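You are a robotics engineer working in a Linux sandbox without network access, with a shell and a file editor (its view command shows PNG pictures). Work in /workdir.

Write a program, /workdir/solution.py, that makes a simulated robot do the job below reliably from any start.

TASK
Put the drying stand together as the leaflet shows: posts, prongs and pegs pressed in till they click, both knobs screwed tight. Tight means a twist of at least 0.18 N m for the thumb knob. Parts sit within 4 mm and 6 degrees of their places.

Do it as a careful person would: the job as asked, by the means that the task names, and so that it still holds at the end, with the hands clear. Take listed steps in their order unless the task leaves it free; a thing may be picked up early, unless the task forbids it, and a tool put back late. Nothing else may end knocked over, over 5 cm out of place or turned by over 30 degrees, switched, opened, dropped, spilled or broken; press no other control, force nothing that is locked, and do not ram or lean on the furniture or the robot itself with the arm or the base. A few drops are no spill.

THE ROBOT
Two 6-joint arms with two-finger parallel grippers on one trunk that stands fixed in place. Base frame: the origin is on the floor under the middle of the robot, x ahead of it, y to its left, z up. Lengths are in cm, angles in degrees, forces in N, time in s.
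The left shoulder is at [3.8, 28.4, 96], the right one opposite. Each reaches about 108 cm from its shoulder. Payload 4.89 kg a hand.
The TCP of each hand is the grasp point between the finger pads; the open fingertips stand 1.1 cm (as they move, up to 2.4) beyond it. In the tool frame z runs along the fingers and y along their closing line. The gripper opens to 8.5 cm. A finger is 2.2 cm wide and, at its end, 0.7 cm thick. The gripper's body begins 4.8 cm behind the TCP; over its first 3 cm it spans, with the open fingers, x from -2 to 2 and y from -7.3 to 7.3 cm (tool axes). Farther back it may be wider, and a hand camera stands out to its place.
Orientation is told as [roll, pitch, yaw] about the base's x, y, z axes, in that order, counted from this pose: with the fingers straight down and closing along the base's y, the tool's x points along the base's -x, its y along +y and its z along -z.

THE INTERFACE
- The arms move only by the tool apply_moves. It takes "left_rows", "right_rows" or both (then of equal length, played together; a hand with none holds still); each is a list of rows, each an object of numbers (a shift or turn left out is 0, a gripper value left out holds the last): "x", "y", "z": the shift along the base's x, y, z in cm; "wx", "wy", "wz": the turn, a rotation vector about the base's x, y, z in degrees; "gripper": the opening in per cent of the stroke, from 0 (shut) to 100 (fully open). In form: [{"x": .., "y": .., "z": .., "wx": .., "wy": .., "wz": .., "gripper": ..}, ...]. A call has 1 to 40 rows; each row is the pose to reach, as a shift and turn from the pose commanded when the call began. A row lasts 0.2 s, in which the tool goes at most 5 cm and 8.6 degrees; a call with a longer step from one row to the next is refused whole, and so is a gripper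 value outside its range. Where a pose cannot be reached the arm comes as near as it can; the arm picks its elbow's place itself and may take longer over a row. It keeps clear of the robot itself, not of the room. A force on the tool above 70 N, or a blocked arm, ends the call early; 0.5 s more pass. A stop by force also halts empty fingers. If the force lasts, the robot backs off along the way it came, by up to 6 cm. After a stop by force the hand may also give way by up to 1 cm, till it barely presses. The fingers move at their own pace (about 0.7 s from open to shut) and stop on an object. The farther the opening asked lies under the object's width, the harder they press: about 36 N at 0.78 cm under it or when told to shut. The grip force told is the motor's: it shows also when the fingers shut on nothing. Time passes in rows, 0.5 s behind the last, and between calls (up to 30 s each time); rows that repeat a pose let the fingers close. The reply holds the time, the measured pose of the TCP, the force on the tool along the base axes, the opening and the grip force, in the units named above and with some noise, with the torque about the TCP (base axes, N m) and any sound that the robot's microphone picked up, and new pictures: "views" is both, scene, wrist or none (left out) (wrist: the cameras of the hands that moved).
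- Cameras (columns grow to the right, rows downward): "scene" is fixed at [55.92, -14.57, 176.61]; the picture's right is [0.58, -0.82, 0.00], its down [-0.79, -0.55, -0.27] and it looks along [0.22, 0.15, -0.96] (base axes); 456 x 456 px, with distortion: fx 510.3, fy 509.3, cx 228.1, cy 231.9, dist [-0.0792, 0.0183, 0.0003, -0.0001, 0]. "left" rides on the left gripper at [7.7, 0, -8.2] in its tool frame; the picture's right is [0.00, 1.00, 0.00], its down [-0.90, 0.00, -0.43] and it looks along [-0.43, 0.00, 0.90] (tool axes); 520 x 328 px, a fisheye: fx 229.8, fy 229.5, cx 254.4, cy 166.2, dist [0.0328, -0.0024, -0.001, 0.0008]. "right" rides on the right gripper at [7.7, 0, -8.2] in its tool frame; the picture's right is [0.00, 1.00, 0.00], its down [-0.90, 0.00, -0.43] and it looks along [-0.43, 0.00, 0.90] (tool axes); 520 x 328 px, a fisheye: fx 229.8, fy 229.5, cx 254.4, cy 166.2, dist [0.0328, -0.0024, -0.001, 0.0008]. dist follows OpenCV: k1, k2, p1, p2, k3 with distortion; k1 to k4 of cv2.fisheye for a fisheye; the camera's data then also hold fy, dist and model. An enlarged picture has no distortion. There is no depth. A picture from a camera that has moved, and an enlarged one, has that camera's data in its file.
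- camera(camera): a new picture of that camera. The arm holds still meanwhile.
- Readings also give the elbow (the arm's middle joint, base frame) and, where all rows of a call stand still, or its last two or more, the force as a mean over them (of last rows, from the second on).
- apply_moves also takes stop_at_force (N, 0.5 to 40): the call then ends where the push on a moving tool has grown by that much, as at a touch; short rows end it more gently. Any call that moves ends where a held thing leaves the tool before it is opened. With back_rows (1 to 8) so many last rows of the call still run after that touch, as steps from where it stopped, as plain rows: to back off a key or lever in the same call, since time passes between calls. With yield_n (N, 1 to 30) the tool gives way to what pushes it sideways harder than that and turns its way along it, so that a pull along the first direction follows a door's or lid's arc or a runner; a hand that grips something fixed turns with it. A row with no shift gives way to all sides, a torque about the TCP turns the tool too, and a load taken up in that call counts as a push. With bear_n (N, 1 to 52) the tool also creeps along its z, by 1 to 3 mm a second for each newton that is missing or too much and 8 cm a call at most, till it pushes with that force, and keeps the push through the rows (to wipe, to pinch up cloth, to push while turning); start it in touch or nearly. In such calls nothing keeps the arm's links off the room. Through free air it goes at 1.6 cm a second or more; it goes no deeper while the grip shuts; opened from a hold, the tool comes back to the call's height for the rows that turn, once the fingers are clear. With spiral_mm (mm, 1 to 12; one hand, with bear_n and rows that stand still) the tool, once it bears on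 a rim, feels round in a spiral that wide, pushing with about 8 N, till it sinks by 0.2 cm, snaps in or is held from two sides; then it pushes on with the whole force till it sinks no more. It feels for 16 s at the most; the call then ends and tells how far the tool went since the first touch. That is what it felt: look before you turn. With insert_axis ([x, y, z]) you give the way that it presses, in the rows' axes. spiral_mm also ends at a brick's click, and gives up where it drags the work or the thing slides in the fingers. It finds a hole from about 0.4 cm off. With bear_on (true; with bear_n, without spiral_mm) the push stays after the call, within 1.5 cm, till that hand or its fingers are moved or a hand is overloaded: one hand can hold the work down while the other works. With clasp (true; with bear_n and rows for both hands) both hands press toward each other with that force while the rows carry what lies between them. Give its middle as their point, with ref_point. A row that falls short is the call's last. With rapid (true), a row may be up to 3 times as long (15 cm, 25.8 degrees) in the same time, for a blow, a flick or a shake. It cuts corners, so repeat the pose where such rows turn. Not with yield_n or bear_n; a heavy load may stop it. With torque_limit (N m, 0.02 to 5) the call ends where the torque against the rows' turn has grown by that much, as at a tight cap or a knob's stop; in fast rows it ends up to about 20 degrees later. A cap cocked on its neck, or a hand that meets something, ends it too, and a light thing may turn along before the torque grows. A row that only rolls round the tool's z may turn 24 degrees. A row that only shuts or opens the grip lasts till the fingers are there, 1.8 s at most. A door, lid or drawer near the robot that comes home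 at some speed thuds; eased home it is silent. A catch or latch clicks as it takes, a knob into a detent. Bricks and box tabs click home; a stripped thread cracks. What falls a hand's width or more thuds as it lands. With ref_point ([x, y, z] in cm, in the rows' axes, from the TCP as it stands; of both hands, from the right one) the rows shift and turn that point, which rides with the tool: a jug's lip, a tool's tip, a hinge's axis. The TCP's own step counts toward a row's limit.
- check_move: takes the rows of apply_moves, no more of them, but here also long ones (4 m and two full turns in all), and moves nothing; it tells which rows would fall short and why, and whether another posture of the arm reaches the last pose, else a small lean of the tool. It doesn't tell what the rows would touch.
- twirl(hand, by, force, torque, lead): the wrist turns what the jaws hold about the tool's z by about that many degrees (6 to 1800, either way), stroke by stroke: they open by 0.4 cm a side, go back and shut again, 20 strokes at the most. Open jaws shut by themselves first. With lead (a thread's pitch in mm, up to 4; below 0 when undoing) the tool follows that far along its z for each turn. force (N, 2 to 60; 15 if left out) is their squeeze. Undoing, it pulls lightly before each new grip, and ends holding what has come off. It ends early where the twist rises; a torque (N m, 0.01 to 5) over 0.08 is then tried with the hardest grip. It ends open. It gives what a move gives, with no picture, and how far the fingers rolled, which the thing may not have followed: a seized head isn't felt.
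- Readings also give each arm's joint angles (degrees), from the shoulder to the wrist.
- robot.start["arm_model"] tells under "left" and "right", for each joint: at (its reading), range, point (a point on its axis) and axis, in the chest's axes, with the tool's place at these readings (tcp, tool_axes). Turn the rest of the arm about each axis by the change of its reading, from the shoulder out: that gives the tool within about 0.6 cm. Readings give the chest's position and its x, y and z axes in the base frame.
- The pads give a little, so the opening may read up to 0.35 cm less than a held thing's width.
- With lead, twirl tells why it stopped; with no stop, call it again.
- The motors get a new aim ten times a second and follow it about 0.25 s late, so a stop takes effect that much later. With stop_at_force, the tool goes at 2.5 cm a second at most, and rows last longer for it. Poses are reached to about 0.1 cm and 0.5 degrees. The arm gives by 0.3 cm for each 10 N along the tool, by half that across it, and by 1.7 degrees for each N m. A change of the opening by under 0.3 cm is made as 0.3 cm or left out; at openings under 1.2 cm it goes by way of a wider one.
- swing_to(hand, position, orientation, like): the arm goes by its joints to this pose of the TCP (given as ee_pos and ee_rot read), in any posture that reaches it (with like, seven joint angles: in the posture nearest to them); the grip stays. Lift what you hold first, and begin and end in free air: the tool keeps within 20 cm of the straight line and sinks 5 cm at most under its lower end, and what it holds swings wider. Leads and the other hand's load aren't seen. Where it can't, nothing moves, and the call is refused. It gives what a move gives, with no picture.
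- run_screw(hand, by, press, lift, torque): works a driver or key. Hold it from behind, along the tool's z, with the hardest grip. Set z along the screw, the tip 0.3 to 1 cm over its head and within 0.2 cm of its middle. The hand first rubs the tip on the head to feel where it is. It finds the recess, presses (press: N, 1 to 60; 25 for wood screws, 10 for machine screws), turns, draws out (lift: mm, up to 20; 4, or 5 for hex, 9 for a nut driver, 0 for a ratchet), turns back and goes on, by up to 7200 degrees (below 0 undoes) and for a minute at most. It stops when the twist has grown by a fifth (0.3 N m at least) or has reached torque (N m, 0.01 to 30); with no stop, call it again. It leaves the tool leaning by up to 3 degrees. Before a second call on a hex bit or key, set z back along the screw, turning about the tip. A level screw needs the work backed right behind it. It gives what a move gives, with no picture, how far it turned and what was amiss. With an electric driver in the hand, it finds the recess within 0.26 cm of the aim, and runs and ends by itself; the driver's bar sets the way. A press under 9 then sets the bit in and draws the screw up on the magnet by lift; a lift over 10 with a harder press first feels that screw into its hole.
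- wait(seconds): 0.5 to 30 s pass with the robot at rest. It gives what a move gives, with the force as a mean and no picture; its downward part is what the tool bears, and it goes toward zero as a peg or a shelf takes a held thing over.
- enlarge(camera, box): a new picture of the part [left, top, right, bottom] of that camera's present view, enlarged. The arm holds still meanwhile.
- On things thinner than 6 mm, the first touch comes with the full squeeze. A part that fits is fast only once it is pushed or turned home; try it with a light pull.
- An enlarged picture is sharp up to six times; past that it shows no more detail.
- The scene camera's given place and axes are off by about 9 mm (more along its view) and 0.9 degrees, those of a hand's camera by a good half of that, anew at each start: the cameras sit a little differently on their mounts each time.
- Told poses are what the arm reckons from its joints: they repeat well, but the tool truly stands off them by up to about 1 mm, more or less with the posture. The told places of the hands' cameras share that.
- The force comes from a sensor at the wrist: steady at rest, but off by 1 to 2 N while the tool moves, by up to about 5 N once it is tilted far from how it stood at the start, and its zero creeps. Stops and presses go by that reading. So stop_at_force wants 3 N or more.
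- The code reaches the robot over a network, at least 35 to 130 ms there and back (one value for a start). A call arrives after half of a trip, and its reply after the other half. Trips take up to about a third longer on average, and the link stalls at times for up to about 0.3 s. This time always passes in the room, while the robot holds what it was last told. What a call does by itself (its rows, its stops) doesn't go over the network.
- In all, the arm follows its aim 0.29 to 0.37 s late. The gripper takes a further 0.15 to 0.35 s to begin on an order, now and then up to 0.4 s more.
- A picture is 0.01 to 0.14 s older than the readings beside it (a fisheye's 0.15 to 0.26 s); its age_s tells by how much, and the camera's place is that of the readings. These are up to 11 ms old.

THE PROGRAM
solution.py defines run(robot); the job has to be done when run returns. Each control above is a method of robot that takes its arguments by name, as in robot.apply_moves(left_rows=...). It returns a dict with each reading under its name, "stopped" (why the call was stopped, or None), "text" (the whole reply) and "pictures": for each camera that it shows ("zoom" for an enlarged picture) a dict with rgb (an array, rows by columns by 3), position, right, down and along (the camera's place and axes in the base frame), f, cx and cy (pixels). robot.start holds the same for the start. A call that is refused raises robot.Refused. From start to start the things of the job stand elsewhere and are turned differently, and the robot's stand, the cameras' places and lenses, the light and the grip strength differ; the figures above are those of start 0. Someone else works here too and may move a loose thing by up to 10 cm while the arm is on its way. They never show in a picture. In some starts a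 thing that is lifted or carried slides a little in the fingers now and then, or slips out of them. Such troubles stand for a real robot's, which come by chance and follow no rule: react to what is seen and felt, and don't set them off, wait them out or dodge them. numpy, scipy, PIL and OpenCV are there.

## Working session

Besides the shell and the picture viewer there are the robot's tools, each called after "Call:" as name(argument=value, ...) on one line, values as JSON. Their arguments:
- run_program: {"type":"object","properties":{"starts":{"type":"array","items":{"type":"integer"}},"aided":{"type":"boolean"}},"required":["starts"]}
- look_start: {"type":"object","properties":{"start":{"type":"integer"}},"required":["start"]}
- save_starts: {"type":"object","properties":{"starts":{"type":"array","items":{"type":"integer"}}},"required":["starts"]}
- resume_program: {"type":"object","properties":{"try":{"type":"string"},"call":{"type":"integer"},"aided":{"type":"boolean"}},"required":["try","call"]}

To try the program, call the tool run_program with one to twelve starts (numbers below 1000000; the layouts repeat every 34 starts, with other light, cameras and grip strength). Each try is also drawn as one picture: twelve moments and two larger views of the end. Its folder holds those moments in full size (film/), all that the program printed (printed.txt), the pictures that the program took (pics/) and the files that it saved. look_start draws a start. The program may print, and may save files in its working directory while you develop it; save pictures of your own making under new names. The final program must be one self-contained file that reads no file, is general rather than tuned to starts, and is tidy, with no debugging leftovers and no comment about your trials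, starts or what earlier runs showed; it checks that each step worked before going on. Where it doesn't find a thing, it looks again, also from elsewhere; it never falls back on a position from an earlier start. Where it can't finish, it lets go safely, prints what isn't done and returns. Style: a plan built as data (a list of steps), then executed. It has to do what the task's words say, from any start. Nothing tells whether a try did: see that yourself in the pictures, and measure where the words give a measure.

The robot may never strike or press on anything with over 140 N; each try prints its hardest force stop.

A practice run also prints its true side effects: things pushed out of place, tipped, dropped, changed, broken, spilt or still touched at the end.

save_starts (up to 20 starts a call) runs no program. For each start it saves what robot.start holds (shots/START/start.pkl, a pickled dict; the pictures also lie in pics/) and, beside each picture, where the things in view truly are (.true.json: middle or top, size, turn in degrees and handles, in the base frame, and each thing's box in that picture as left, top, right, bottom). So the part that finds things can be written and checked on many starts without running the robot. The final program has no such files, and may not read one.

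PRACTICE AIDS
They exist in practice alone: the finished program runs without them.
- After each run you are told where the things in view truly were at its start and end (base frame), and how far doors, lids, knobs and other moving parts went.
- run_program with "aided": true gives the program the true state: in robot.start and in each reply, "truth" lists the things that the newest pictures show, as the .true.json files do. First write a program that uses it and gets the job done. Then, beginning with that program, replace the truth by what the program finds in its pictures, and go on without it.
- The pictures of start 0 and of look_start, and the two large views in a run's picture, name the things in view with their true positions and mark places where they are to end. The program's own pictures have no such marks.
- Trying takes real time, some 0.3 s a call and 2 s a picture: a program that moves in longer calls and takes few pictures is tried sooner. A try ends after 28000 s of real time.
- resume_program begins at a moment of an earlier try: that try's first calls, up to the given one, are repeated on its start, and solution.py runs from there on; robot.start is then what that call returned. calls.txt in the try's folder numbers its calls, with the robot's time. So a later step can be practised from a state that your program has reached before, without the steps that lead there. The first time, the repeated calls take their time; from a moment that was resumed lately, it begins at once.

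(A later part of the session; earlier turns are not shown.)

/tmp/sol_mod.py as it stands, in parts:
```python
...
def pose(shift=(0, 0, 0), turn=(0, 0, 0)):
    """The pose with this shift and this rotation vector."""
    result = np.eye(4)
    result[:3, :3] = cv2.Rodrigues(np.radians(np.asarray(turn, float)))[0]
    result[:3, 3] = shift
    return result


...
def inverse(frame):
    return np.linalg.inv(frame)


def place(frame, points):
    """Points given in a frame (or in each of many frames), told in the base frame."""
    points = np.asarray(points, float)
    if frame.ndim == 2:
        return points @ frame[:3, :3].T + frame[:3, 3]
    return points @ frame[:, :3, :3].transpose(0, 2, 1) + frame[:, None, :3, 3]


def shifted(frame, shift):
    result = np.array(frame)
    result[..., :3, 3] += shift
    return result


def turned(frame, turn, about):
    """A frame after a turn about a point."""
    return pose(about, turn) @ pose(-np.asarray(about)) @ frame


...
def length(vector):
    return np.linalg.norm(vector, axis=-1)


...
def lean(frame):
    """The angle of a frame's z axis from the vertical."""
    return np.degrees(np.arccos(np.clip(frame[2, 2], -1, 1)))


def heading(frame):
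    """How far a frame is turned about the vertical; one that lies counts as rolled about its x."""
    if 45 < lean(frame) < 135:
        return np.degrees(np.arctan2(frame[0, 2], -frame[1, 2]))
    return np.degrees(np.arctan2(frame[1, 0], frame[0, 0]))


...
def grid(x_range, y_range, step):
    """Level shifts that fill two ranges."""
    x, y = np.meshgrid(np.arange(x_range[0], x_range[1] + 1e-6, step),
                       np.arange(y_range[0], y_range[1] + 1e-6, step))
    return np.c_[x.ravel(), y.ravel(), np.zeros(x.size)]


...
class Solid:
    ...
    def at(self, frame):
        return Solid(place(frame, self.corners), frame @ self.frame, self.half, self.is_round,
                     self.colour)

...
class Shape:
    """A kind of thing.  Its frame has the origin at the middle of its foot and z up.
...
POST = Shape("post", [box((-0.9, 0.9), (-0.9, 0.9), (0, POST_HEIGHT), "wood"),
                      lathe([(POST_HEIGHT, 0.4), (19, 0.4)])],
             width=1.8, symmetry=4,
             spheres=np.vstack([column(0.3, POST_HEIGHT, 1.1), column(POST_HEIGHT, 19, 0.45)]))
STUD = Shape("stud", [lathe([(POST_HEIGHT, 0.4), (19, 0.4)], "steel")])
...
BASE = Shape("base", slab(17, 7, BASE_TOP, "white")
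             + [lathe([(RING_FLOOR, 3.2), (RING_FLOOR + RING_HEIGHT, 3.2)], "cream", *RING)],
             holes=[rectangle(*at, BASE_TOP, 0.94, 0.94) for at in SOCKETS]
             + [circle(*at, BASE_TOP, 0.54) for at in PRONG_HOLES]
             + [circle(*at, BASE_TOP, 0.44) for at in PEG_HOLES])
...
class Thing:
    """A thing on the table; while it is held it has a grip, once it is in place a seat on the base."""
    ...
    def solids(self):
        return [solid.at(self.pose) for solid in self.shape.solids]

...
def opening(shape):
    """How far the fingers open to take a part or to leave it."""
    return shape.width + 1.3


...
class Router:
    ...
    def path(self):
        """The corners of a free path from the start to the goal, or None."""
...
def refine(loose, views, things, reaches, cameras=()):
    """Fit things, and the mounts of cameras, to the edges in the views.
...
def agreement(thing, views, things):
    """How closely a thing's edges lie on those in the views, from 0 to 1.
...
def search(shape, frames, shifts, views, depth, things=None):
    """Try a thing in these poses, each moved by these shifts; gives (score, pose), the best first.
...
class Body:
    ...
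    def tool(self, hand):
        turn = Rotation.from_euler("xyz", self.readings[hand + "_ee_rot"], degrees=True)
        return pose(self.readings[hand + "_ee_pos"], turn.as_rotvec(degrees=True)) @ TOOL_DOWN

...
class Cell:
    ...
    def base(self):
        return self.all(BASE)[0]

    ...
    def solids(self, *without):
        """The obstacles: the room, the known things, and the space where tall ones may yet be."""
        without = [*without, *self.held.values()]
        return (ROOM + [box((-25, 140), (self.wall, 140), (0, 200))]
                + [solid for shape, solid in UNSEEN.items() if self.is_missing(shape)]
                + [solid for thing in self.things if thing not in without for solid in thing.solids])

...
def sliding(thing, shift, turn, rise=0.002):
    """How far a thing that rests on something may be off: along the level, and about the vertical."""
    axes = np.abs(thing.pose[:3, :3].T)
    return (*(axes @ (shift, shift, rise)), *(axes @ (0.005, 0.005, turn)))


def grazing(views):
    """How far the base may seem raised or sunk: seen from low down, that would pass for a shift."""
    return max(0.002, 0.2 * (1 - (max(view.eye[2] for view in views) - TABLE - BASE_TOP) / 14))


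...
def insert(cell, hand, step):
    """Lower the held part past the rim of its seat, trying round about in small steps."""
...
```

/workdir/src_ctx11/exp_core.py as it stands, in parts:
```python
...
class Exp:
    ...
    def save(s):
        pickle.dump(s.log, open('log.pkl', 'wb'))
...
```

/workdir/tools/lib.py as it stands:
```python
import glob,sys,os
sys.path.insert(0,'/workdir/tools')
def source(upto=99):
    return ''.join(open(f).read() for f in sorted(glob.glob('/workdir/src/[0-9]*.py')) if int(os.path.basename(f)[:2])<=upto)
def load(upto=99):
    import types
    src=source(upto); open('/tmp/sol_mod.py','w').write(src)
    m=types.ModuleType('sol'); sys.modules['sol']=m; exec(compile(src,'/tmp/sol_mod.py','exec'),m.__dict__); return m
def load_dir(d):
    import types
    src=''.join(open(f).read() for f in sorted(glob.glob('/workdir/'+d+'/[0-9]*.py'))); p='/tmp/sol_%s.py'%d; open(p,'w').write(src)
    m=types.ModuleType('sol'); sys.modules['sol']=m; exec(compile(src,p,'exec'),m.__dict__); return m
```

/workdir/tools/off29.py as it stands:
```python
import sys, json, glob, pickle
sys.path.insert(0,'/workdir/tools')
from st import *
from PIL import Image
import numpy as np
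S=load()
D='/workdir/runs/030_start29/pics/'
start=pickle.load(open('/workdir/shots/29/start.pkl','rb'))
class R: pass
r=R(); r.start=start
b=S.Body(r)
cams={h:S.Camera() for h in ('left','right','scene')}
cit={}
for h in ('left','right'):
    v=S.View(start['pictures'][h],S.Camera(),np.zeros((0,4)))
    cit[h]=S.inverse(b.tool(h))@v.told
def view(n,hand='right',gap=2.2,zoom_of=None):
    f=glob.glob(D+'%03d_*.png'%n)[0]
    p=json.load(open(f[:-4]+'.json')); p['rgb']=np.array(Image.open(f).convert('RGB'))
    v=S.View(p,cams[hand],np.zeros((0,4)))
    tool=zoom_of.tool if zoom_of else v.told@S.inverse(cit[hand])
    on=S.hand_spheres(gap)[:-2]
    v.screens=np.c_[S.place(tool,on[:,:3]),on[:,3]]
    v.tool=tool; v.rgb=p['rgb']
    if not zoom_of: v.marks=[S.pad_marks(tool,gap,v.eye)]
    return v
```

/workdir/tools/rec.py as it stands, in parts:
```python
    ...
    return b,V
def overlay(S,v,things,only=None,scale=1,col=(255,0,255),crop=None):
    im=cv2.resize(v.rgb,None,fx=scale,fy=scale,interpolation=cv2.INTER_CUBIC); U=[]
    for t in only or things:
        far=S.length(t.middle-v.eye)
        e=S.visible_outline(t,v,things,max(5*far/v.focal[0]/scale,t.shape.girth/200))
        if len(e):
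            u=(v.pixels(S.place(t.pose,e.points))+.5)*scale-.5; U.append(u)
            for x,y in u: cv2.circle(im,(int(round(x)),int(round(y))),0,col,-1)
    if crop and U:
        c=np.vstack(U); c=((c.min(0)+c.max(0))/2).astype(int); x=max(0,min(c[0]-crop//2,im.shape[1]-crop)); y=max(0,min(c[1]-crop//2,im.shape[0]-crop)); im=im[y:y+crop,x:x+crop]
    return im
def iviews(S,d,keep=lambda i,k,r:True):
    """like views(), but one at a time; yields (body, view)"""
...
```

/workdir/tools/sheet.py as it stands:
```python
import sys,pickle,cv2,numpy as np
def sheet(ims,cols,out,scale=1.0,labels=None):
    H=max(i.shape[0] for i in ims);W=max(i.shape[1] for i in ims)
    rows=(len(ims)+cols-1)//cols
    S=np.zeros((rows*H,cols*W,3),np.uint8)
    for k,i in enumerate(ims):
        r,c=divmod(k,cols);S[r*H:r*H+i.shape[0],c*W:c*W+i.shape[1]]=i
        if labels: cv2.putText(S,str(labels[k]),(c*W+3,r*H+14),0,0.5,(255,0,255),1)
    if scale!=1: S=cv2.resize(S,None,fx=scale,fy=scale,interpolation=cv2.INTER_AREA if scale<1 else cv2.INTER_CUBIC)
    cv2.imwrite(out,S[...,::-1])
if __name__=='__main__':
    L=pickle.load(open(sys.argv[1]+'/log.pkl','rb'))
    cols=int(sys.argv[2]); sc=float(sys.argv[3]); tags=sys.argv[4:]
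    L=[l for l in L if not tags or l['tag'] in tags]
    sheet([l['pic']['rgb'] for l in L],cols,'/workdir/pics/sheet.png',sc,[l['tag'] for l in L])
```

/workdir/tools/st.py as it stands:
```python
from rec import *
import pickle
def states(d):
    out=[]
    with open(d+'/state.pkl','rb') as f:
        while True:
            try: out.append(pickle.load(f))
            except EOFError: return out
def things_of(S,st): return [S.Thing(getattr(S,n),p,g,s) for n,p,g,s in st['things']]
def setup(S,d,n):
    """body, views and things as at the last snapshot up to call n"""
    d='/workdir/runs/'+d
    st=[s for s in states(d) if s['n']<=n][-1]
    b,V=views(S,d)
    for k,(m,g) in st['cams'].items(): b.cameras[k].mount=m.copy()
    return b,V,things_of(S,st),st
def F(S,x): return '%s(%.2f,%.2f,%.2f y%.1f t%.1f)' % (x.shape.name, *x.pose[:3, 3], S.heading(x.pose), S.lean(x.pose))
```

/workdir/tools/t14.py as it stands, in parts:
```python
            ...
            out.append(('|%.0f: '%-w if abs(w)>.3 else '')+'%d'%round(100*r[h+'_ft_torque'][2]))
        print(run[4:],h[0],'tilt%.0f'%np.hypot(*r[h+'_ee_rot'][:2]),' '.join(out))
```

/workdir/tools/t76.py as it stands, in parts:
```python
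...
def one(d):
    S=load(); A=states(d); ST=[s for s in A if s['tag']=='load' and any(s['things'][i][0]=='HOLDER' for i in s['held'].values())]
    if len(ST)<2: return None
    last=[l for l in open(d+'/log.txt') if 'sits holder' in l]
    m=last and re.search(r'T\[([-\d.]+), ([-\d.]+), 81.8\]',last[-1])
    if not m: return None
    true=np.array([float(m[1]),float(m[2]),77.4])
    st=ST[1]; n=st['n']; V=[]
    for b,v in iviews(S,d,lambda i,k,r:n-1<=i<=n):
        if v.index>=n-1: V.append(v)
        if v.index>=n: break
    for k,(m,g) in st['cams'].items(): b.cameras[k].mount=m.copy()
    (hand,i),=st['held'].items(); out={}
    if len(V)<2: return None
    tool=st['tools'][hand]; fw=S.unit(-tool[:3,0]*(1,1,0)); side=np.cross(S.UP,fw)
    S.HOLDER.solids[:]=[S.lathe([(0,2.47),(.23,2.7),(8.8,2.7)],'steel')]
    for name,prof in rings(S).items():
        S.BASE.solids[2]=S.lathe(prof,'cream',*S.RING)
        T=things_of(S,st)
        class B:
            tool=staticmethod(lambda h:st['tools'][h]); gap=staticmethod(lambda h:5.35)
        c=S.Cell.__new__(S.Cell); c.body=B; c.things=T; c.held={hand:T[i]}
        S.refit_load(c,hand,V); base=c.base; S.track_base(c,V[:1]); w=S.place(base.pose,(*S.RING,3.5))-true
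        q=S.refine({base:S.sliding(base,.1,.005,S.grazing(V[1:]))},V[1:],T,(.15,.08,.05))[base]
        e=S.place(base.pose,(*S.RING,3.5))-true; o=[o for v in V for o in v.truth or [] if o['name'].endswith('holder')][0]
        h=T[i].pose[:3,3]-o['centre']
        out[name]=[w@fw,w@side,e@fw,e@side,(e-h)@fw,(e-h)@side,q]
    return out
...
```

```bash
cd /workdir; ls -d runs/02[4-8]*/rec.pkl | wc -l; cat > /tmp/e.py <<'EOF'
import sys,re,glob
sys.path.insert(0,'/workdir/tools')
from st import *
S=load()
STAND=S.Shape('base',S.BASE.solids+[solid.at(S.pose((*at,0.8))) for at in S.SOCKETS for solid in (S.POST.solids[0],*S.STUD.solids)],holes=S.BASE.holes[2:])
studs=np.array([(12,4.6,19.8),(-12,4.6,19.8)])
for d in sorted(glob.glob('/workdir/runs/'+sys.argv[1])):
    try: log=open(d+'/log.txt').read().split('\n')
    except Exception: continue
    i0=[i for i,l in enumerate(log) if '== rail' in l]; i1=[i for i,l in enumerate(log) if '== knob 1' in l]
    if not i0: continue
    part=log[i0[0]:(i1 or [len(log)])[0]]
    lined=[(k,int(l.split()[0])) for k,l in enumerate(part) if ' lined ' in l]
    sts=[s for s in states(d) if s['tag']=='load']
    for k,n in lined[:2]:
        st=[s for s in sts if s['n']<=n][-1]
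        vs=[]
        for b,v in iviews(S,d,lambda i,kk,r: i in (st['n']-1,st['n'])):
            if v.index in (st['n']-1,st['n']): vs.append(v)
            if v.index>=st['n']: break
        for c,(m,g) in st['cams'].items(): b.cameras[c].mount=m.copy()
        things=things_of(S,st); h,ri=list(st['held'].items())[0]; rail=things[ri]; base=things[[t.shape for t in things].index(S.BASE)]
        w,z=vs; rail.pose=w.tools[h]@S.inverse(rail.grip)
        S.refine({rail:(0.1,0.08,0.04,0.2,0.6,0.3)},vs,[t for t in things if t is not rail],(0.3,0.15,0.08,0.05))
        base.pose=S.shifted(base.pose,(74-base.pose[2,3])*S.UP)
        S.refine({base:S.sliding(base,.2,.3,S.grazing([w]))},[w],things,S.FINE)
        stand=S.Thing(STAND,base.pose)
        sh=S.refine({stand:(0.4,0.4,0.3,0.7,0.7,0.7)},vs,[t for t in things if t.is_loose or t is rail and 1 if t is not base],(0.4,0.25,0.15,0.1))[stand]
        dd=(S.place(stand.pose,studs)-S.place(base.pose,studs))
        downs=[]
        for l in part[k+1:]:
            if ' lined ' in l: break
            m=re.search(r'down \S+ -> (\S+) lat (\[.*?\]) F (\[.*?\])',l)
            if m: downs.append(' '.join(m.groups()))
        print(d[-13:],h[0],'tilt%.0f'%np.degrees(np.arccos(-w.tools[h][2,2])),'q%.2f'%sh,'lean%.1f'%S.lean(stand.pose),dd.round(2).tolist(),len(downs),downs[-1:] ,flush=True)
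EOF
python /tmp/e.py '028*' & python /tmp/e.py '027*' > /tmp/e27.txt; wait; cat /tmp/e27.txt
```

```text
60
/028_start205 l tilt0 q0.79 lean0.2 [[-0.05, -0.1, -0.13], [0.0, -0.1, -0.06]] 1 ['0.01 [0.00 -0.03] [0.15 -0.12 1.81]']
/028_start219 l tilt36 q0.60 lean0.8 [[0.08, -0.28, -0.2], [0.11, -0.28, 0.08]] 1 ['0.08 [-0.03 -0.01] [0.05 -0.04 1.80]']
/028_start241 l tilt0 q0.71 lean0.1 [[-0.04, 0.04, -0.08], [-0.05, 0.04, -0.12]] 1 ['-0.07 [0.05 -0.02] [0.42 0.50 0.17]']
/028_start243 l tilt0 q0.80 lean0.2 [[0.09, 0.04, -0.03], [0.08, 0.07, -0.1]] 1 ['0.02 [-0.05 -0.06] [-0.13 -0.37 1.31]']
/028_start246 l tilt0 q0.87 lean0.0 [[0.01, -0.02, -0.01], [0.03, -0.02, -0.0]] 1 ['0.04 [0.08 -0.02] [0.52 -0.63 0.85]']
/028_start248 l tilt22 q0.73 lean0.2 [[-0.02, 0.0, 0.04], [-0.06, 0.0, 0.01]] 1 ['0.07 [0.00 -0.03] [0.14 0.78 -0.02]']
/028_start249 l tilt24 q0.68 lean0.8 [[0.06, -0.29, -0.2], [0.13, -0.29, 0.13]] 1 ['0.03 [0.02 0.09] [0.27 0.05 1.45]']
/028_start250 l tilt0 q0.72 lean0.7 [[-0.28, 0.1, 0.13], [-0.17, 0.08, 0.03]] 1 ['0.07 [0.08 0.01] [-0.17 0.08 1.74]']
/028_start254 l tilt0 q0.94 lean0.2 [[-0.04, 0.04, -0.06], [-0.04, 0.04, -0.15]] 1 ['0.07 [0.02 -0.03] [-0.35 -0.15 0.96]']
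/028_start255 l tilt0 q0.62 lean0.4 [[0.03, -0.16, 0.1], [0.09, -0.14, -0.06]] 1 ['0.07 [0.00 -0.02] [-0.30 -0.48 1.59]']
/028_start256 l tilt0 q0.91 lean0.3 [[0.02, -0.09, -0.05], [0.05, -0.09, -0.18]] 1 ['0.05 [-0.07 0.00] [-0.11 0.16 1.03]']
/028_start260 r tilt12 q0.86 lean0.4 [[-0.09, 0.07, 0.05], [-0.1, 0.02, -0.11]] 3 ['0.02 [0.00 0.02] [-0.67 -0.22 1.36]']
/027_start204 l tilt0 q0.83 lean0.2 [[-0.13, -0.02, -0.15], [-0.1, -0.02, -0.13]] 1 ['0.05 [0.02 -0.05] [0.18 -0.07 0.79]']
/027_start206 l tilt0 q0.85 lean0.1 [[0.06, -0.04, -0.11], [0.06, -0.03, -0.08]] 3 ['-0.00 [0.03 0.07] [0.24 0.24 1.10]']
/027_start208 l tilt0 q0.76 lean0.4 [[0.06, 0.2, -0.01], [-0.04, 0.18, 0.15]] 3 ['0.02 [0.01 0.04] [-0.19 -1.24 1.41]']
/027_start210 l tilt0 q0.92 lean0.0 [[0.03, -0.02, -0.07], [0.03, 0.0, -0.06]] 1 ['0.05 [0.03 0.06] [-0.36 -0.46 1.56]']
/027_start211 r tilt0 q0.74 lean0.6 [[-0.1, 0.26, -0.05], [-0.09, 0.11, 0.07]] 1 ['0.07 [-0.03 -0.01] [0.04 1.10 2.46]']
/027_start213 l tilt0 q0.88 lean0.2 [[-0.09, 0.02, 0.01], [-0.08, 0.02, -0.04]] 1 ['0.91 [0.01 0.06] [-0.67 1.38 0.31]']
/027_start213 l tilt0 q0.89 lean0.2 [[-0.06, 0.04, 0.02], [-0.06, 0.04, -0.04]] 3 ['0.11 [-0.00 0.01] [0.31 0.49 0.91]']
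/027_start217 l tilt0 q0.79 lean1.0 [[-0.37, 0.09, 0.08], [-0.3, 0.08, -0.01]] 1 ['0.06 [0.01 -0.02] [0.13 -0.18 1.32]']
/027_start218 l tilt0 q0.89 lean0.1 [[-0.01, -0.03, -0.0], [0.0, -0.02, -0.0]] 1 ['-0.00 [0.04 -0.01] [0.45 -0.27 1.62]']
/027_start219 l tilt36 q0.61 lean0.8 [[0.06, -0.26, -0.27], [0.13, -0.27, 0.02]] 1 ['-0.04 [0.02 0.00] [-0.07 -0.14 1.55]']
/027_start224 l tilt0 q0.84 lean0.2 [[-0.12, -0.06, -0.13], [-0.07, -0.05, -0.06]] 1 ['0.03 [-0.03 -0.03] [-0.27 -0.45 1.56]']
/027_start227 l tilt0 q0.87 lean0.4 [[-0.14, 0.05, -0.07], [-0.16, 0.05, -0.16]] 1 ['0.07 [0.02 -0.04] [0.46 0.64 1.51]']
```

```bash
cd /workdir; sed -e 's/^        downs=\[\]/        IM.append(np.hstack([overlay(S,w,[stand,rail],scale=1.5,col=(255,0,0)),cv2.resize(overlay(S,z,[stand,rail],scale=1,col=(255,0,0)),(492,492))])); downs=[]/' -e 's/^S=load()/S=load(); IM=[]/' -e "s#for d in sorted(glob.glob('/workdir/runs/'+sys.argv\[1\])):#for d in ['/workdir/runs/'+a for a in sys.argv[1:]]:#" -e 's/lined\[:2\]/lined[:1]/' /tmp/e.py > /tmp/f.py; cat >> /tmp/f.py <<'EOF'
from PIL import Image
Image.fromarray(np.vstack(IM)).save('/workdir/pics/o29.png')
EOF
sed -i 's/^def overlay(S,v,things,only=None,scale=1,col=(255,0,255),crop=None):/def overlay(S,v,things,only=None,scale=1,col=(255,0,255),crop=None):/; s/int(round(y))),0,col,-1)/int(round(y))),1,col,-1)/' tools/rec.py; python /tmp/f.py 028_start219 028_start250 027_start217 027_start211
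```

```text
/028_start219 l tilt36 q0.60 lean0.8 [[0.08, -0.28, -0.2], [0.11, -0.28, 0.08]] 1 ['0.08 [-0.03 -0.01] [0.05 -0.04 1.80]']
/028_start250 l tilt0 q0.72 lean0.7 [[-0.28, 0.1, 0.13], [-0.17, 0.08, 0.03]] 1 ['0.07 [0.08 0.01] [-0.17 0.08 1.74]']
/027_start217 l tilt0 q0.79 lean1.0 [[-0.37, 0.09, 0.08], [-0.3, 0.08, -0.01]] 1 ['0.06 [0.01 -0.02] [0.13 -0.18 1.32]']
/027_start211 r tilt0 q0.74 lean0.6 [[-0.1, 0.26, -0.05], [-0.09, 0.11, 0.07]] 1 ['0.07 [-0.03 -0.01] [0.04 1.10 2.46]']
```

View /workdir/pics/o29.png

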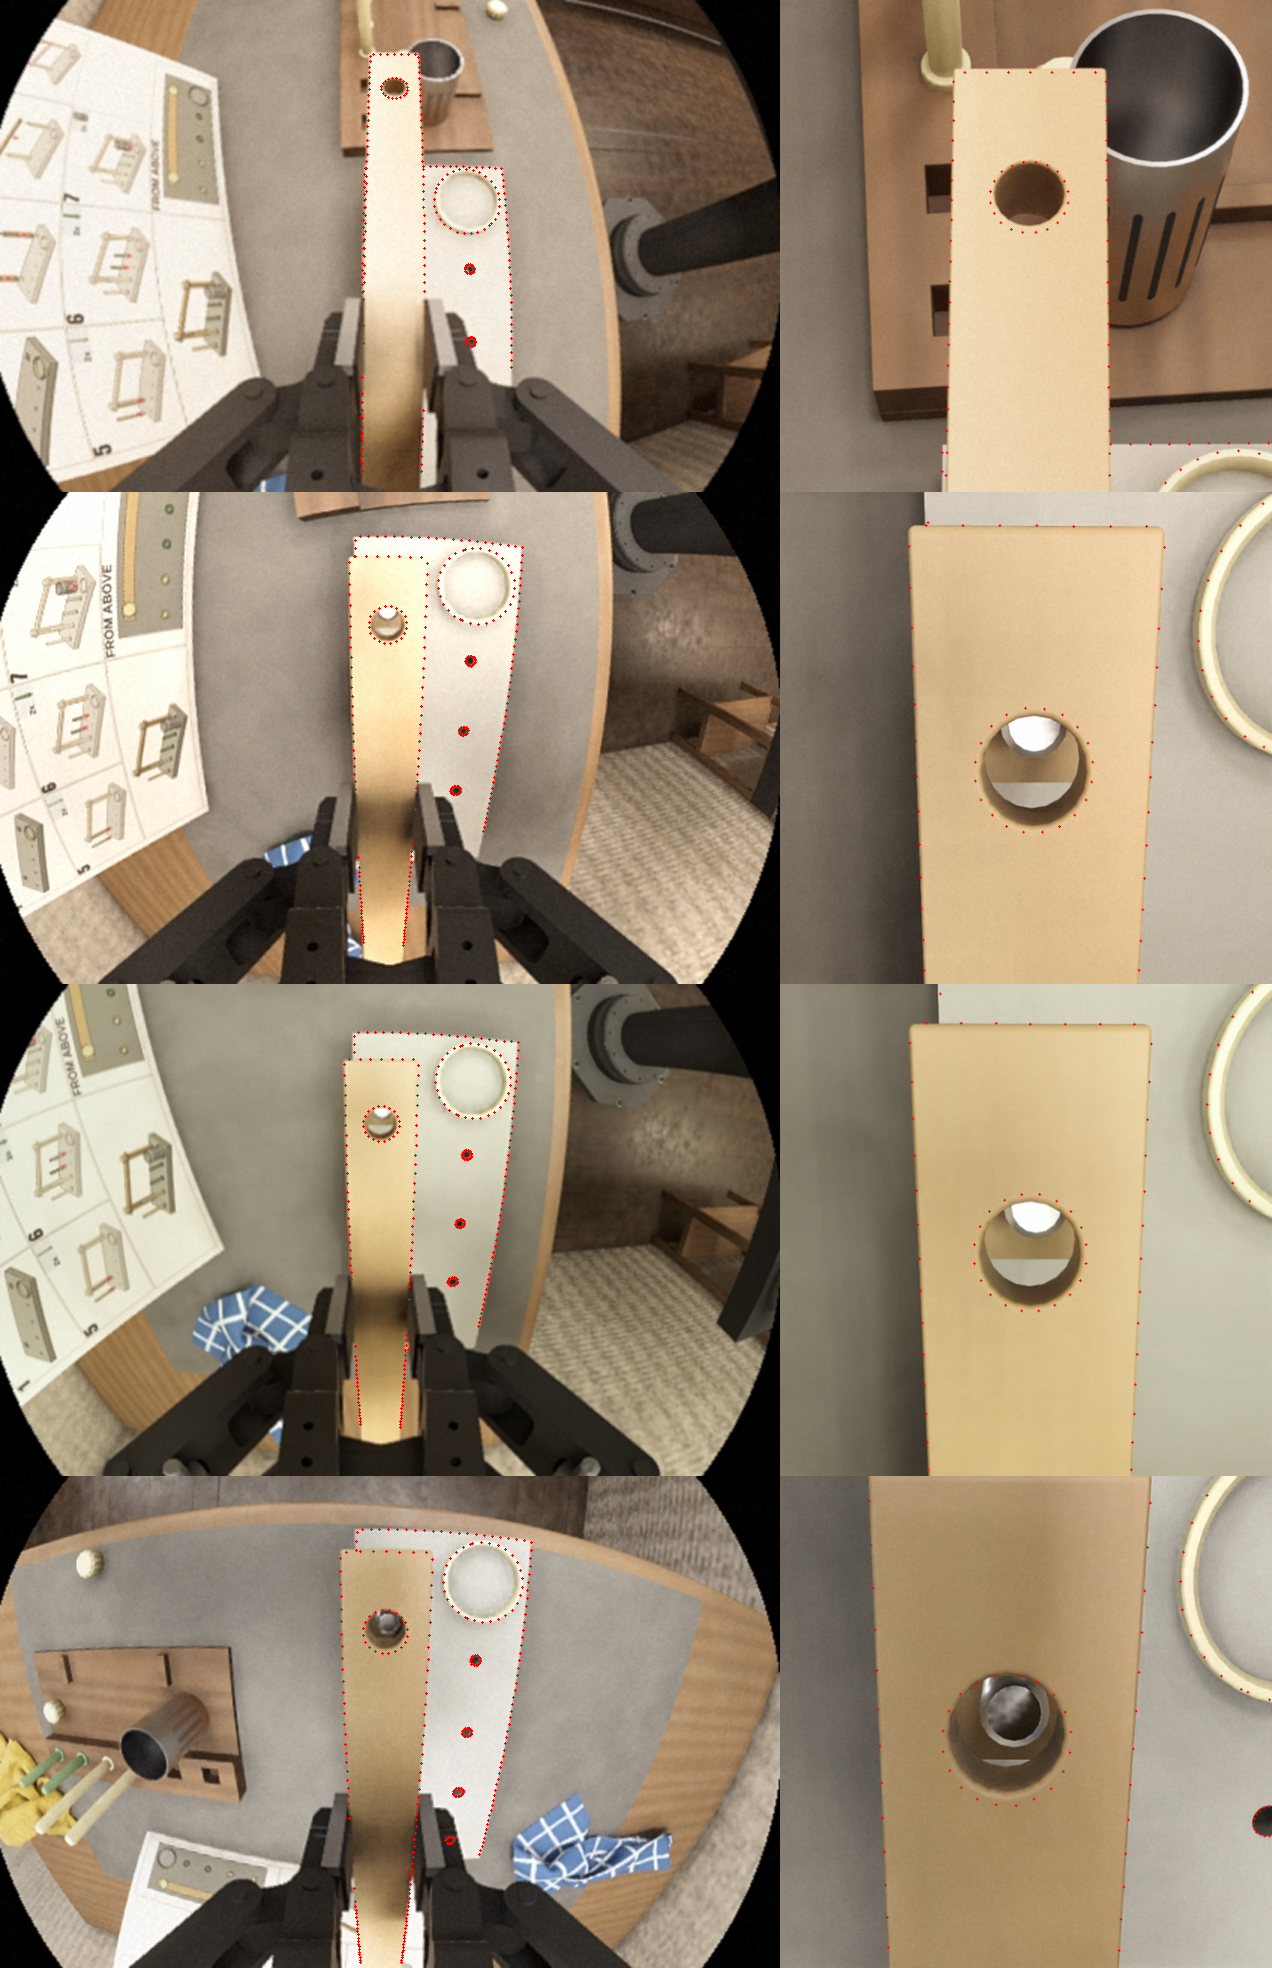

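```bash
cd /workdir; ls runs/030_start27/pics/*.png | xargs -n1 basename | tr '\n' ' ' | cut -c1-700; echo; sed -n 1,12p src/40_planning.py; sed -n 72,379p src/40_planning.py
```

```text
000_left.png 000_right.png 000_scene.png 006_scene.png 009_left.png 011_left.png 014_left.png 016_left.png 021_right.png 023_right.png 026_right.png 028_right.png 031_right.png 033_right.png 036_right.png 038_right.png 041_right.png 044_right.png 046_right.png 049_right.png 051_right.png 054_right.png 056_right.png 059_right.png 061_right.png 063_right.png 068_left.png 072_left.png 076_left.png 078_left.png 079_zoom.png 084_scene.png 088_left.png 090_left.png 093_left.png 095_left.png 097_left.png 100_left.png 102_left.png 104_left.png 107_left.png 109_left.png 111_left.png 114_left.png 116_left.png 118_left.png 121_left.png 123_left.png 125_left.png 127_left.png 130_left.png 132_left.png 13



# ---------------------------------------------------------------------------- planning

TILTS = {0: 0.5, 12: 0.1, 22: 0.0, 31: 0.1, 39: 0.4, 46: 0.8, 53: 1.5, 60: 2.5,
         -12: 0.9, -24: 1.5, -36: 2.5}
PAD_HEIGHTS = {"post": (15.2, 16.4), "prong": (13.0, 13.9), "peg": (7.5, 8.4), "holder": (7.4, 8.2)}
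APPROACH, LIFT = 6.0, 3.2
SAFE = 2.0
CHANCE = np.random.default_rng(0)


def opening(shape):
    """How far the fingers open to take a part or to leave it."""
    return shape.width + 1.3


def load_spheres(shape, grip):
    """The spheres of a part that is held with this grip, in the tool frame."""
    return np.c_[place(inverse(grip), shape.core), shape.spheres[:, 3]]


def strain(joints):
    """A cost for postures near the arm's limits."""
    return (np.maximum(0, 32 - joints[..., 2]) / 10 + np.maximum(0, np.abs(joints[..., 5]) - 120) / 60
            + np.abs(joints[..., 4] - 90) / 60 + np.abs(joints[..., 5]) / 500)


def crowding(room):
    """A cost for a small clearance; infinite for none."""
    return np.where(room > 0.08, 3 * np.maximum(0, 1 - room / 1.2) ** 2, np.inf)


@dataclass
class Visit:
    """The tool's pose where it takes or leaves a part, and the shift that frees the open hand.

    For a knob, sweep is how far the hand can turn it from there in one stroke.
    """
    tool: np.ndarray
    away: np.ndarray
    cost: float
    sweep: float = 0.0


def room_to_work(hand, shape, joints, solids):
    """The arm's clearance with the fingers on a part, and with them opened from it."""
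    spheres = np.vstack([hand_spheres(shape.width), hand_spheres(opening(shape))])
    return arm_clearance(hand, joints, spheres, solids)


def best_visit(hand, shape, grip, frames, rise, solids):
    """The best of these poses of a part for a grip; the part has to go up and down by rise."""
    tools = frames @ grip
    low, high = solve(hand, tools), solve(hand, shifted(tools, rise * UP))
    keep = in_range(low) & in_range(high) & (np.abs(low - high).max(axis=1) < 60)
    if not keep.any():
        return None
    frames, tools, low, high = frames[keep], tools[keep], low[keep], high[keep]
    spread = hand_spheres(opening(shape))
    room = np.min([room_to_work(hand, shape, low + (high - low) / rise, solids),
                   arm_clearance(hand, high, hand_spheres(shape.width), solids),
                   np.maximum(0.2, arm_clearance(hand, high, load_spheres(shape, grip), solids))], axis=0)
    cost = (crowding(room) + crowding(room_to_work(hand, shape, low, solids)) / 4
            + np.maximum(strain(low), strain(high)))
    best = None
    for i in np.argsort(cost)[:4]:
        if np.isinf(cost[i]) or (best and best.cost <= cost[i]):
            break
        own = [solid.at(frames[i]) for solid in shape.solids]
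        for rank, way in enumerate((-tools[i, :3, 2], frames[i, :3, 2], UP)):
            line = np.array([shifted(tools[i], way * far) for far in np.linspace(0.9, APPROACH, 8)])
            joints = solve(hand, line)
            others = arm_clearance(hand, joints, spread, solids)
            if np.abs(joints - low[i]).max() < 60 and hand_clearance(line, spread, own).min() > 0:
                total = (cost[i] - crowding(room[i]) + crowding(min(room[i], others.min()))
                         + crowding(others[-1] - 0.3) / 2 + 0.2 * rank)
                if total < (best.cost if best else np.inf):
                    best = Visit(tools[i], way * APPROACH, float(total))
    return best


def best_sweep(hand, grip, frame, rise, solids):
    """The visit from which a hand can turn a knob in this pose farthest clockwise."""
    frames = equivalents(KNOB, frame)[::-1]
    joints, landing = solve(hand, frames @ grip), solve(hand, shifted(frames @ grip, UP))
    free = in_range(landing) & (np.maximum(strain(joints), strain(landing)) < 2.2)
    free &= np.minimum(room_to_work(hand, KNOB, joints, solids) + 0.6,
                       room_to_work(hand, KNOB, landing, solids)) > 0.7
    onward = free & np.roll(free, -1) & (np.abs(joints - np.roll(joints, -1, axis=0)).max(axis=1) < 22)
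    sweeps = np.array([10 * np.cumprod(np.roll(onward, -i)[:27]).sum() for i in range(len(frames))])
    for i in np.argsort(-sweeps, kind="stable")[:8]:
        visit = sweeps[i] >= 60 and best_visit(hand, KNOB, grip, frames[i][None], rise, solids)
        if visit:
            return Visit(visit.tool, visit.away, visit.cost / 2 + 300 / sweeps[i], sweeps[i])
    return None


@dataclass
class Goal:
    """A pose for a part, to which it comes straight down by rise."""
    frame: np.ndarray
    rise: float
    is_screwed: bool = False

    def visit(self, hand, shape, grip, solids):
        if self.is_screwed:
            return best_sweep(hand, grip, self.frame, self.rise, solids)
        return best_visit(hand, shape, grip, equivalents(shape, self.frame), self.rise, solids)


@dataclass
class Transfer:
    """A way to take a part to a goal."""
    part: Thing
    goal: Goal
    hand: str
    grip: np.ndarray
    pick: Visit
    leave: Visit
    cost: float


def plan_transfer(part, goal, solids, choices=None):
    """The easiest way for either hand to take a part to a goal, by one of these grips; or None."""
    shape, best = part.shape, None
    choices = sorted(choices or onward_grips(part), key=lambda choice: choice[1])
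    for (grip, cost), hand in itertools.product(choices, HANDS):
        if best and best.cost <= cost + 0.5:
            break
        pick = Goal(part.pose, LIFT).visit(hand, shape, grip, solids)
        if not pick or (best and best.cost <= cost + pick.cost):
            continue
        leave = goal.visit(hand, shape, grip, solids)
        if leave and not (best and best.cost <= cost + pick.cost + leave.cost):
            best = Transfer(part, goal, hand, grip, pick, leave, cost + pick.cost + leave.cost)
    return best


def plan_push(points, solids, margin):
    """The easiest way to lead the shut fingers' lowest edge through points, each with its obstacles.

    Gives the hand and the tool's pose at the first point, or None.
    """
    ways = []
    for tilt, hand in itertools.product(TILTS, HANDS):
        edge = pose((-np.clip(tilt / 15, -1, 1), 0, -fingertip(0)))
        tools = np.array([tool_pose(points[0], azimuth, tilt) @ edge for azimuth in range(0, 360, 15)])
        costs = abs(tilt) / 15 + CHANCE.random(len(tools)) / 4
        for point, obstacles in zip(points, solids):
            alive = costs < np.inf
            joints = solve(hand, shifted(tools[alive], point - points[0]))
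            room = arm_clearance(hand, joints, hand_spheres(0), obstacles) - margin
            costs[alive] += (crowding(room) + strain(joints)) / len(points)
        ways += [(cost, hand, tool) for cost, tool in zip(costs, tools) if cost < np.inf]
    return min(ways, key=lambda way: way[0])[1:] if ways else None


def open_grips(part, solids):
    """The relay grips with which a hand gets at a part."""
    return ((grip, cost) for grip, cost in relay_grips(part)
            if any(Goal(part.pose, LIFT).visit(hand, part.shape, grip, solids) for hand in HANDS))


def plan_shove(part, solids):
    """A way to push a part to where a hand gets at it, as (hand, tool above the start, shift); or None."""
    core, radii = place(part.pose, part.shape.core) + 0.4 * UP, part.shape.spheres[:, 3]
    things, shoves = [solid for solid in solids if solid not in ROOM], []
    turns = range(0, 360, 20 if part.shape is KNOB else 90)
    for turn, far in itertools.product(turns, (3, 5, 8, 12, 17, 24)):
        shift = far * yawed(heading(part.pose) + turn)[:3, 0]
        swept = np.linspace(core, core + shift, 2 * far + 1)[2:]
        room = clearance(swept[:, :, None], radii[:, None], things)
        if swept[-1, :, 0].min() > min(66, core[:, 0].min()) and room.min() > -0.15:
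            cost = 0.05 * far + 0.3 * max(0, (part.middle + shift)[0] - 86) - room[-1].mean()
            shoves.append((cost + CHANCE.random() / 2, shift))
    height = min(solid.corners[:, 2].min() for solid in part.solids) + 0.35
    for _, shift in sorted(shoves, key=lambda shove: shove[0]):
        way = unit(shift)
        behind = ((part.middle - core) @ way + radii).max() + 1.3
        for aside in (0, 0.6, -0.6):
            start = part.middle * (1, 1, 0) + height * UP - behind * way + aside * np.cross(UP, way)
            points = [start + LIFT * UP, *np.linspace(start, start + shift + 0.5 * way, 4)]
            push = plan_push(points, [solids + part.solids] * 2 + [solids] * 3, 0)
            if push and any(open_grips(Thing(part.shape, shifted(part.pose, shift)), solids)):
                return *push, shift + 0.5 * way
            if push:
                break
    return None


def free_spots(shape, roll, solids):
    """Poses on the table, with room all round, in which a part may rest for a while; the nearest first."""
    spots = sorted(grid((68, 86), (-36, 48), 3), key=lambda spot: np.hypot(3 * (spot[0] - 71), spot[1]))
    frames = [resting(shape, TABLE, yaw, roll) for yaw in (range(0, 360, 30) if roll else [90])]
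    things = [solid for solid in solids if solid not in ROOM]
    for spot, frame in itertools.product(spots, frames):
        points = place(frame, shape.core) + spot
        if points[:, 0].min() > 66 and clearance(points, shape.spheres[:, 3], things) > 2.9:
            yield shifted(frame, spot)


def plan_relay(part, goal, solids):
    """A way to put a part down on the table so that it lies better for its goal, or None.

    A rail on its edge and a knob on its side may be let go leaning, from where they tip flat.
    """
    shape = RAIL if part.shape is RAIL_ON_EDGE else part.shape
    choices = list(open_grips(part, solids))
    rolls = [] if shape in RODS else [0]
    if shape is not RAIL and lean(part.pose) > 20:
        rolls.append(shape.lying)
    for roll in rolls if choices else []:
        tips = (42, -42) if part.shape is RAIL_ON_EDGE else (0, 24) if shape is KNOB else (0,)
        for spot in itertools.islice(free_spots(shape, roll, solids), 150 if roll else 20):
            rest = Thing(shape, spot)
            ground = rest.middle * (1, 1, 0)
            onward = Goal(pose(ground + TABLE * UP), LIFT) if roll and shape is KNOB else goal
            for tip in tips if plan_transfer(rest, onward, solids) else []:
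                frame = shifted(resting(part.shape, TABLE + 0.3, heading(spot), roll + tip), ground)
                turns = (0, 90, 180, 270) if tip and shape is KNOB and not roll else (0,)
                for turn in turns:
                    down = Goal(turned(frame, turn * UP, ground), LIFT)
                    transfer = plan_transfer(part, down, solids, choices)
                    if transfer:
                        return transfer
    return None


class Router:
    """Finds a path in joint space on which the arm, the hand and its load keep clear."""

    SPREAD = np.array([9.0, 12.0, 18.0, 20.0, 18.0, 35.0])
    WEIGHT = np.array([1.5, 1.5, 1.0, 0.6, 0.6, 0.45])

    def __init__(self, hand, spheres, solids, start, goal):
        self.hand, self.spheres, self.solids = hand, spheres, solids
        self.ends = solve(hand, np.array([start, goal]))
        self.end_points = np.array([start[:3, 3], goal[:3, 3]])
        self.end_room = self.room(self.ends)[0]

    def room(self, joints):
        tools, centres = forward(self.hand, joints)
        return np.minimum(hand_clearance(tools, self.spheres, self.solids),
                          clearance(centres, ARM_RADII, self.solids)), tools[:, :3, 3]

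    def is_free(self, first, second):
        """Whether a straight piece keeps SAFE, or near the ends nearly the room found there."""
        count = int(self.distance(first, second) / 0.8) + 2
        joints = np.linspace(first, second, count)
        for part in (joints[::5], joints):
            room, points = self.room(part)
            far = length(points[:, None] - self.end_points)
            wanted = np.minimum(SAFE, (self.end_room - 0.25 * np.abs(self.end_room) - 0.02
                                       + 0.1 * far).min(axis=1))
            if (room < wanted).any():
                return False
        return True

    def distance(self, first, second):
        return length((first - second) * self.WEIGHT)

    def sample(self):
        while True:
            share = CHANCE.choice([0, 1, CHANCE.random()])
            joints = self.ends[0] + share * (self.ends[1] - self.ends[0])
            joints = joints + self.SPREAD * CHANCE.normal(size=6) * CHANCE.uniform(0.1, 1.2)
            joints[1] -= CHANCE.uniform(0, 10)
            if in_range(joints):
                return joints

    def escapes(self):
        """Postures straight above and behind either end, the nearest first."""
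        for far, tool in itertools.product((4, 8, 13, 20, 28), forward(self.hand, self.ends)[0]):
            home = -outward_to(self.hand, tool[:3, 3])
            for way in (UP, -tool[:3, 2], UP + 0.5 * home, 0.4 * UP + home):
                joints = solve(self.hand, shifted(tool, far * unit(way)))[0]
                if in_range(joints):
                    yield joints

    def connect(self, tries=1200):
        """Grow a tree from either end until the two can be joined."""
        trees = [[[self.ends[0]]], [[self.ends[1]]]]
        for joints in itertools.chain(self.escapes(), (self.sample() for _ in range(tries))):
            if self.room(joints[None])[0][0] < min(self.end_room.min(), SAFE) - 0.1:
                continue
            branches = []
            for tree in trees:
                nearest = sorted(tree, key=lambda branch: self.distance(branch[-1], joints))[:2]
                branch = next((b for b in nearest if self.is_free(b[-1], joints)), None)
                if branch:
                    tree.append(branch + [joints])
                    branches.append(branch)
            if len(branches) == 2:
                return branches[0] + [joints] + branches[1][::-1]
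        return None

    def shorten(self, path):
        for _ in range(25):
            i = CHANCE.integers(1, len(path) - 1)
            before, after = path[i - 1], path[i + 1]
            if self.is_free(before, after):
                del path[i]
                if len(path) == 2:
                    break
                continue
            toward = before + CHANCE.random() * (after - before)
            nearer = path[i] + CHANCE.uniform(0.15, 0.5) * (toward - path[i])
            if self.is_free(before, nearer) and self.is_free(nearer, after):
                path[i] = nearer
        return path

    def path(self):
        """The corners of a free path from the start to the goal, or None."""
        if np.isnan(self.ends).any():
            return None
        if self.is_free(*self.ends):
            return list(self.ends)
        path = self.connect()
        return path and self.shorten(path)
```

```bash
cd /workdir; sed -e 's/start29/start27/; s#shots/29#shots/27#' tools/off29.py > tools/off27.py; cat > /tmp/g.py <<'EOF'
exec(open('/workdir/tools/off27.py').read())
import cv2
g=S.opening(S.POST)
V=[view(n,'left',gap=g) for n in (9,11,14,16)]+[view(n,gap=g) for n in (21,23,26,28)]
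T=json.load(open('/workdir/shots/27/pics/000_scene.true.json'))['things']
t=T[0]
base=S.Thing(S.BASE,S.pose((*t['centre'][:2],74),(0,0,t['yaw'])))
cs=[cams['left'],cams['right']]
S.refine({base:S.sliding(base,1,2)},V,[],(1.5,1.0,.6,.45,.45),cs)
print(S.refine({base:S.sliding(base,.2,1)},V,[],(.3,.3,.2,.12),cs)[base],F(S,base))
v0,v1,v2,v3=view(68,'left',g),view(72,'left',g),view(76,'left',1.8),view(78,'left',1.8)
for v in (v0,v1,v2,v3): print(v.tool[:3,3].round(2),S.heading(v.tool).round(0),np.degrees(np.arccos(-v.tool[2,2])).round(0))
ps=[t for t in T if 'post' in t['name']]; t=min(ps,key=lambda t:S.length(np.array(t['centre'][:2])-v1.tool[:2,3])); print(t)
post=S.Thing(S.POST,S.pose((*t['centre'][:2],74.8),(0,0,t['yaw'])))
S.refine({post:S.sliding(post,.3,1)},[v0,v1],[],S.FINE)
grip=S.inverse(post.pose)@v1.tool; print(grip[:3,3])
part=S.Thing(S.POST,v2.tool@S.inverse(grip),grip)
views=[v2]; others=[]; reaches=(0.3,0.15,0.1)
def fitted(frames, shifts, loose, doubt):
    way = S.Thing(part.shape, S.search(part.shape, frames, shifts, views, 0.15, [])[0][1], part.grip)
    S.refine({way: loose}, views, others, reaches)
    return S.agreement(way, views, others) - doubt, way.pose
for top in (2.0,3.4):
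    drops = S.grid((0, 0), (-0.3, top), 0.1)[:, 1:2] * -S.UP
    ways = [fitted([part.pose], np.zeros((1, 3)), (0.1, 0.08, 0.04, 0.2, 0.6, 0.3), 0), fitted([part.pose], drops, (0.1, 0.08, 0.3, 0.2, 0.6, 0.3), 0.06)]
    hinge = S.place(part.pose, part.hinge)
    frames = [S.turned(part.pose, turn * v2.tool[:3, 1], hinge) for turn in np.arange(-30, 31, 2)]
    ways.append(fitted(frames, drops[::2], (0.15, 0.08, 0.3, 0.2, 4, 0.3), 0.1))
    print(top,[(round(a,2),F(S,S.Thing(S.POST,p))) for a,p in ways])
best=S.Thing(S.POST,max(ways,key=lambda w:w[0])[1])
Image.fromarray(np.vstack([np.hstack([overlay(S,v1,[post],scale=1.5),overlay(S,v2,[best],scale=1.5)]),np.hstack([overlay(S,v0,[post],scale=1.5),overlay(S,v3,[],scale=1.5)])])).save('/workdir/pics/o27.png')
EOF
python /tmp/g.py
```

```text
0.7689682807931998 base(80.88,24.29,74.00 y165.9 t0.0)
[87.82  8.6  96.09] 90.0 22.0
[87.68  6.33 90.54] 90.0 22.0
[87.68  6.36 93.7 ] 90.0 22.0
[67.86 22.85 95.67] 166.0 22.0
{'name': 'wooden post', 'centre': [87.7, 6.0, 84.3], 'size': [1.8, 1.8, 19.0], 'yaw': -90.0, 'tilt': 0, 'foot_top_z': [74.8, 93.8], 'box': [244, 142, 255, 177]}
[-1.78434919e-01 -1.41143645e-02  1.57396302e+01]
2.0 [(np.float64(0.79), 'post(87.67,6.16,77.97 y-89.9 t0.1)'), (np.float64(0.65), 'post(87.68,6.12,76.84 y-89.9 t0.2)'), (np.float64(0.72), 'post(87.69,5.71,76.91 y-89.9 t2.2)')]
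3.4 [(np.float64(0.79), 'post(87.67,6.16,77.97 y-89.9 t0.1)'), (np.float64(0.65), 'post(87.68,6.11,76.85 y-89.9 t0.3)'), (np.float64(0.71), 'post(87.68,5.83,75.54 y-89.9 t1.5)')]
```

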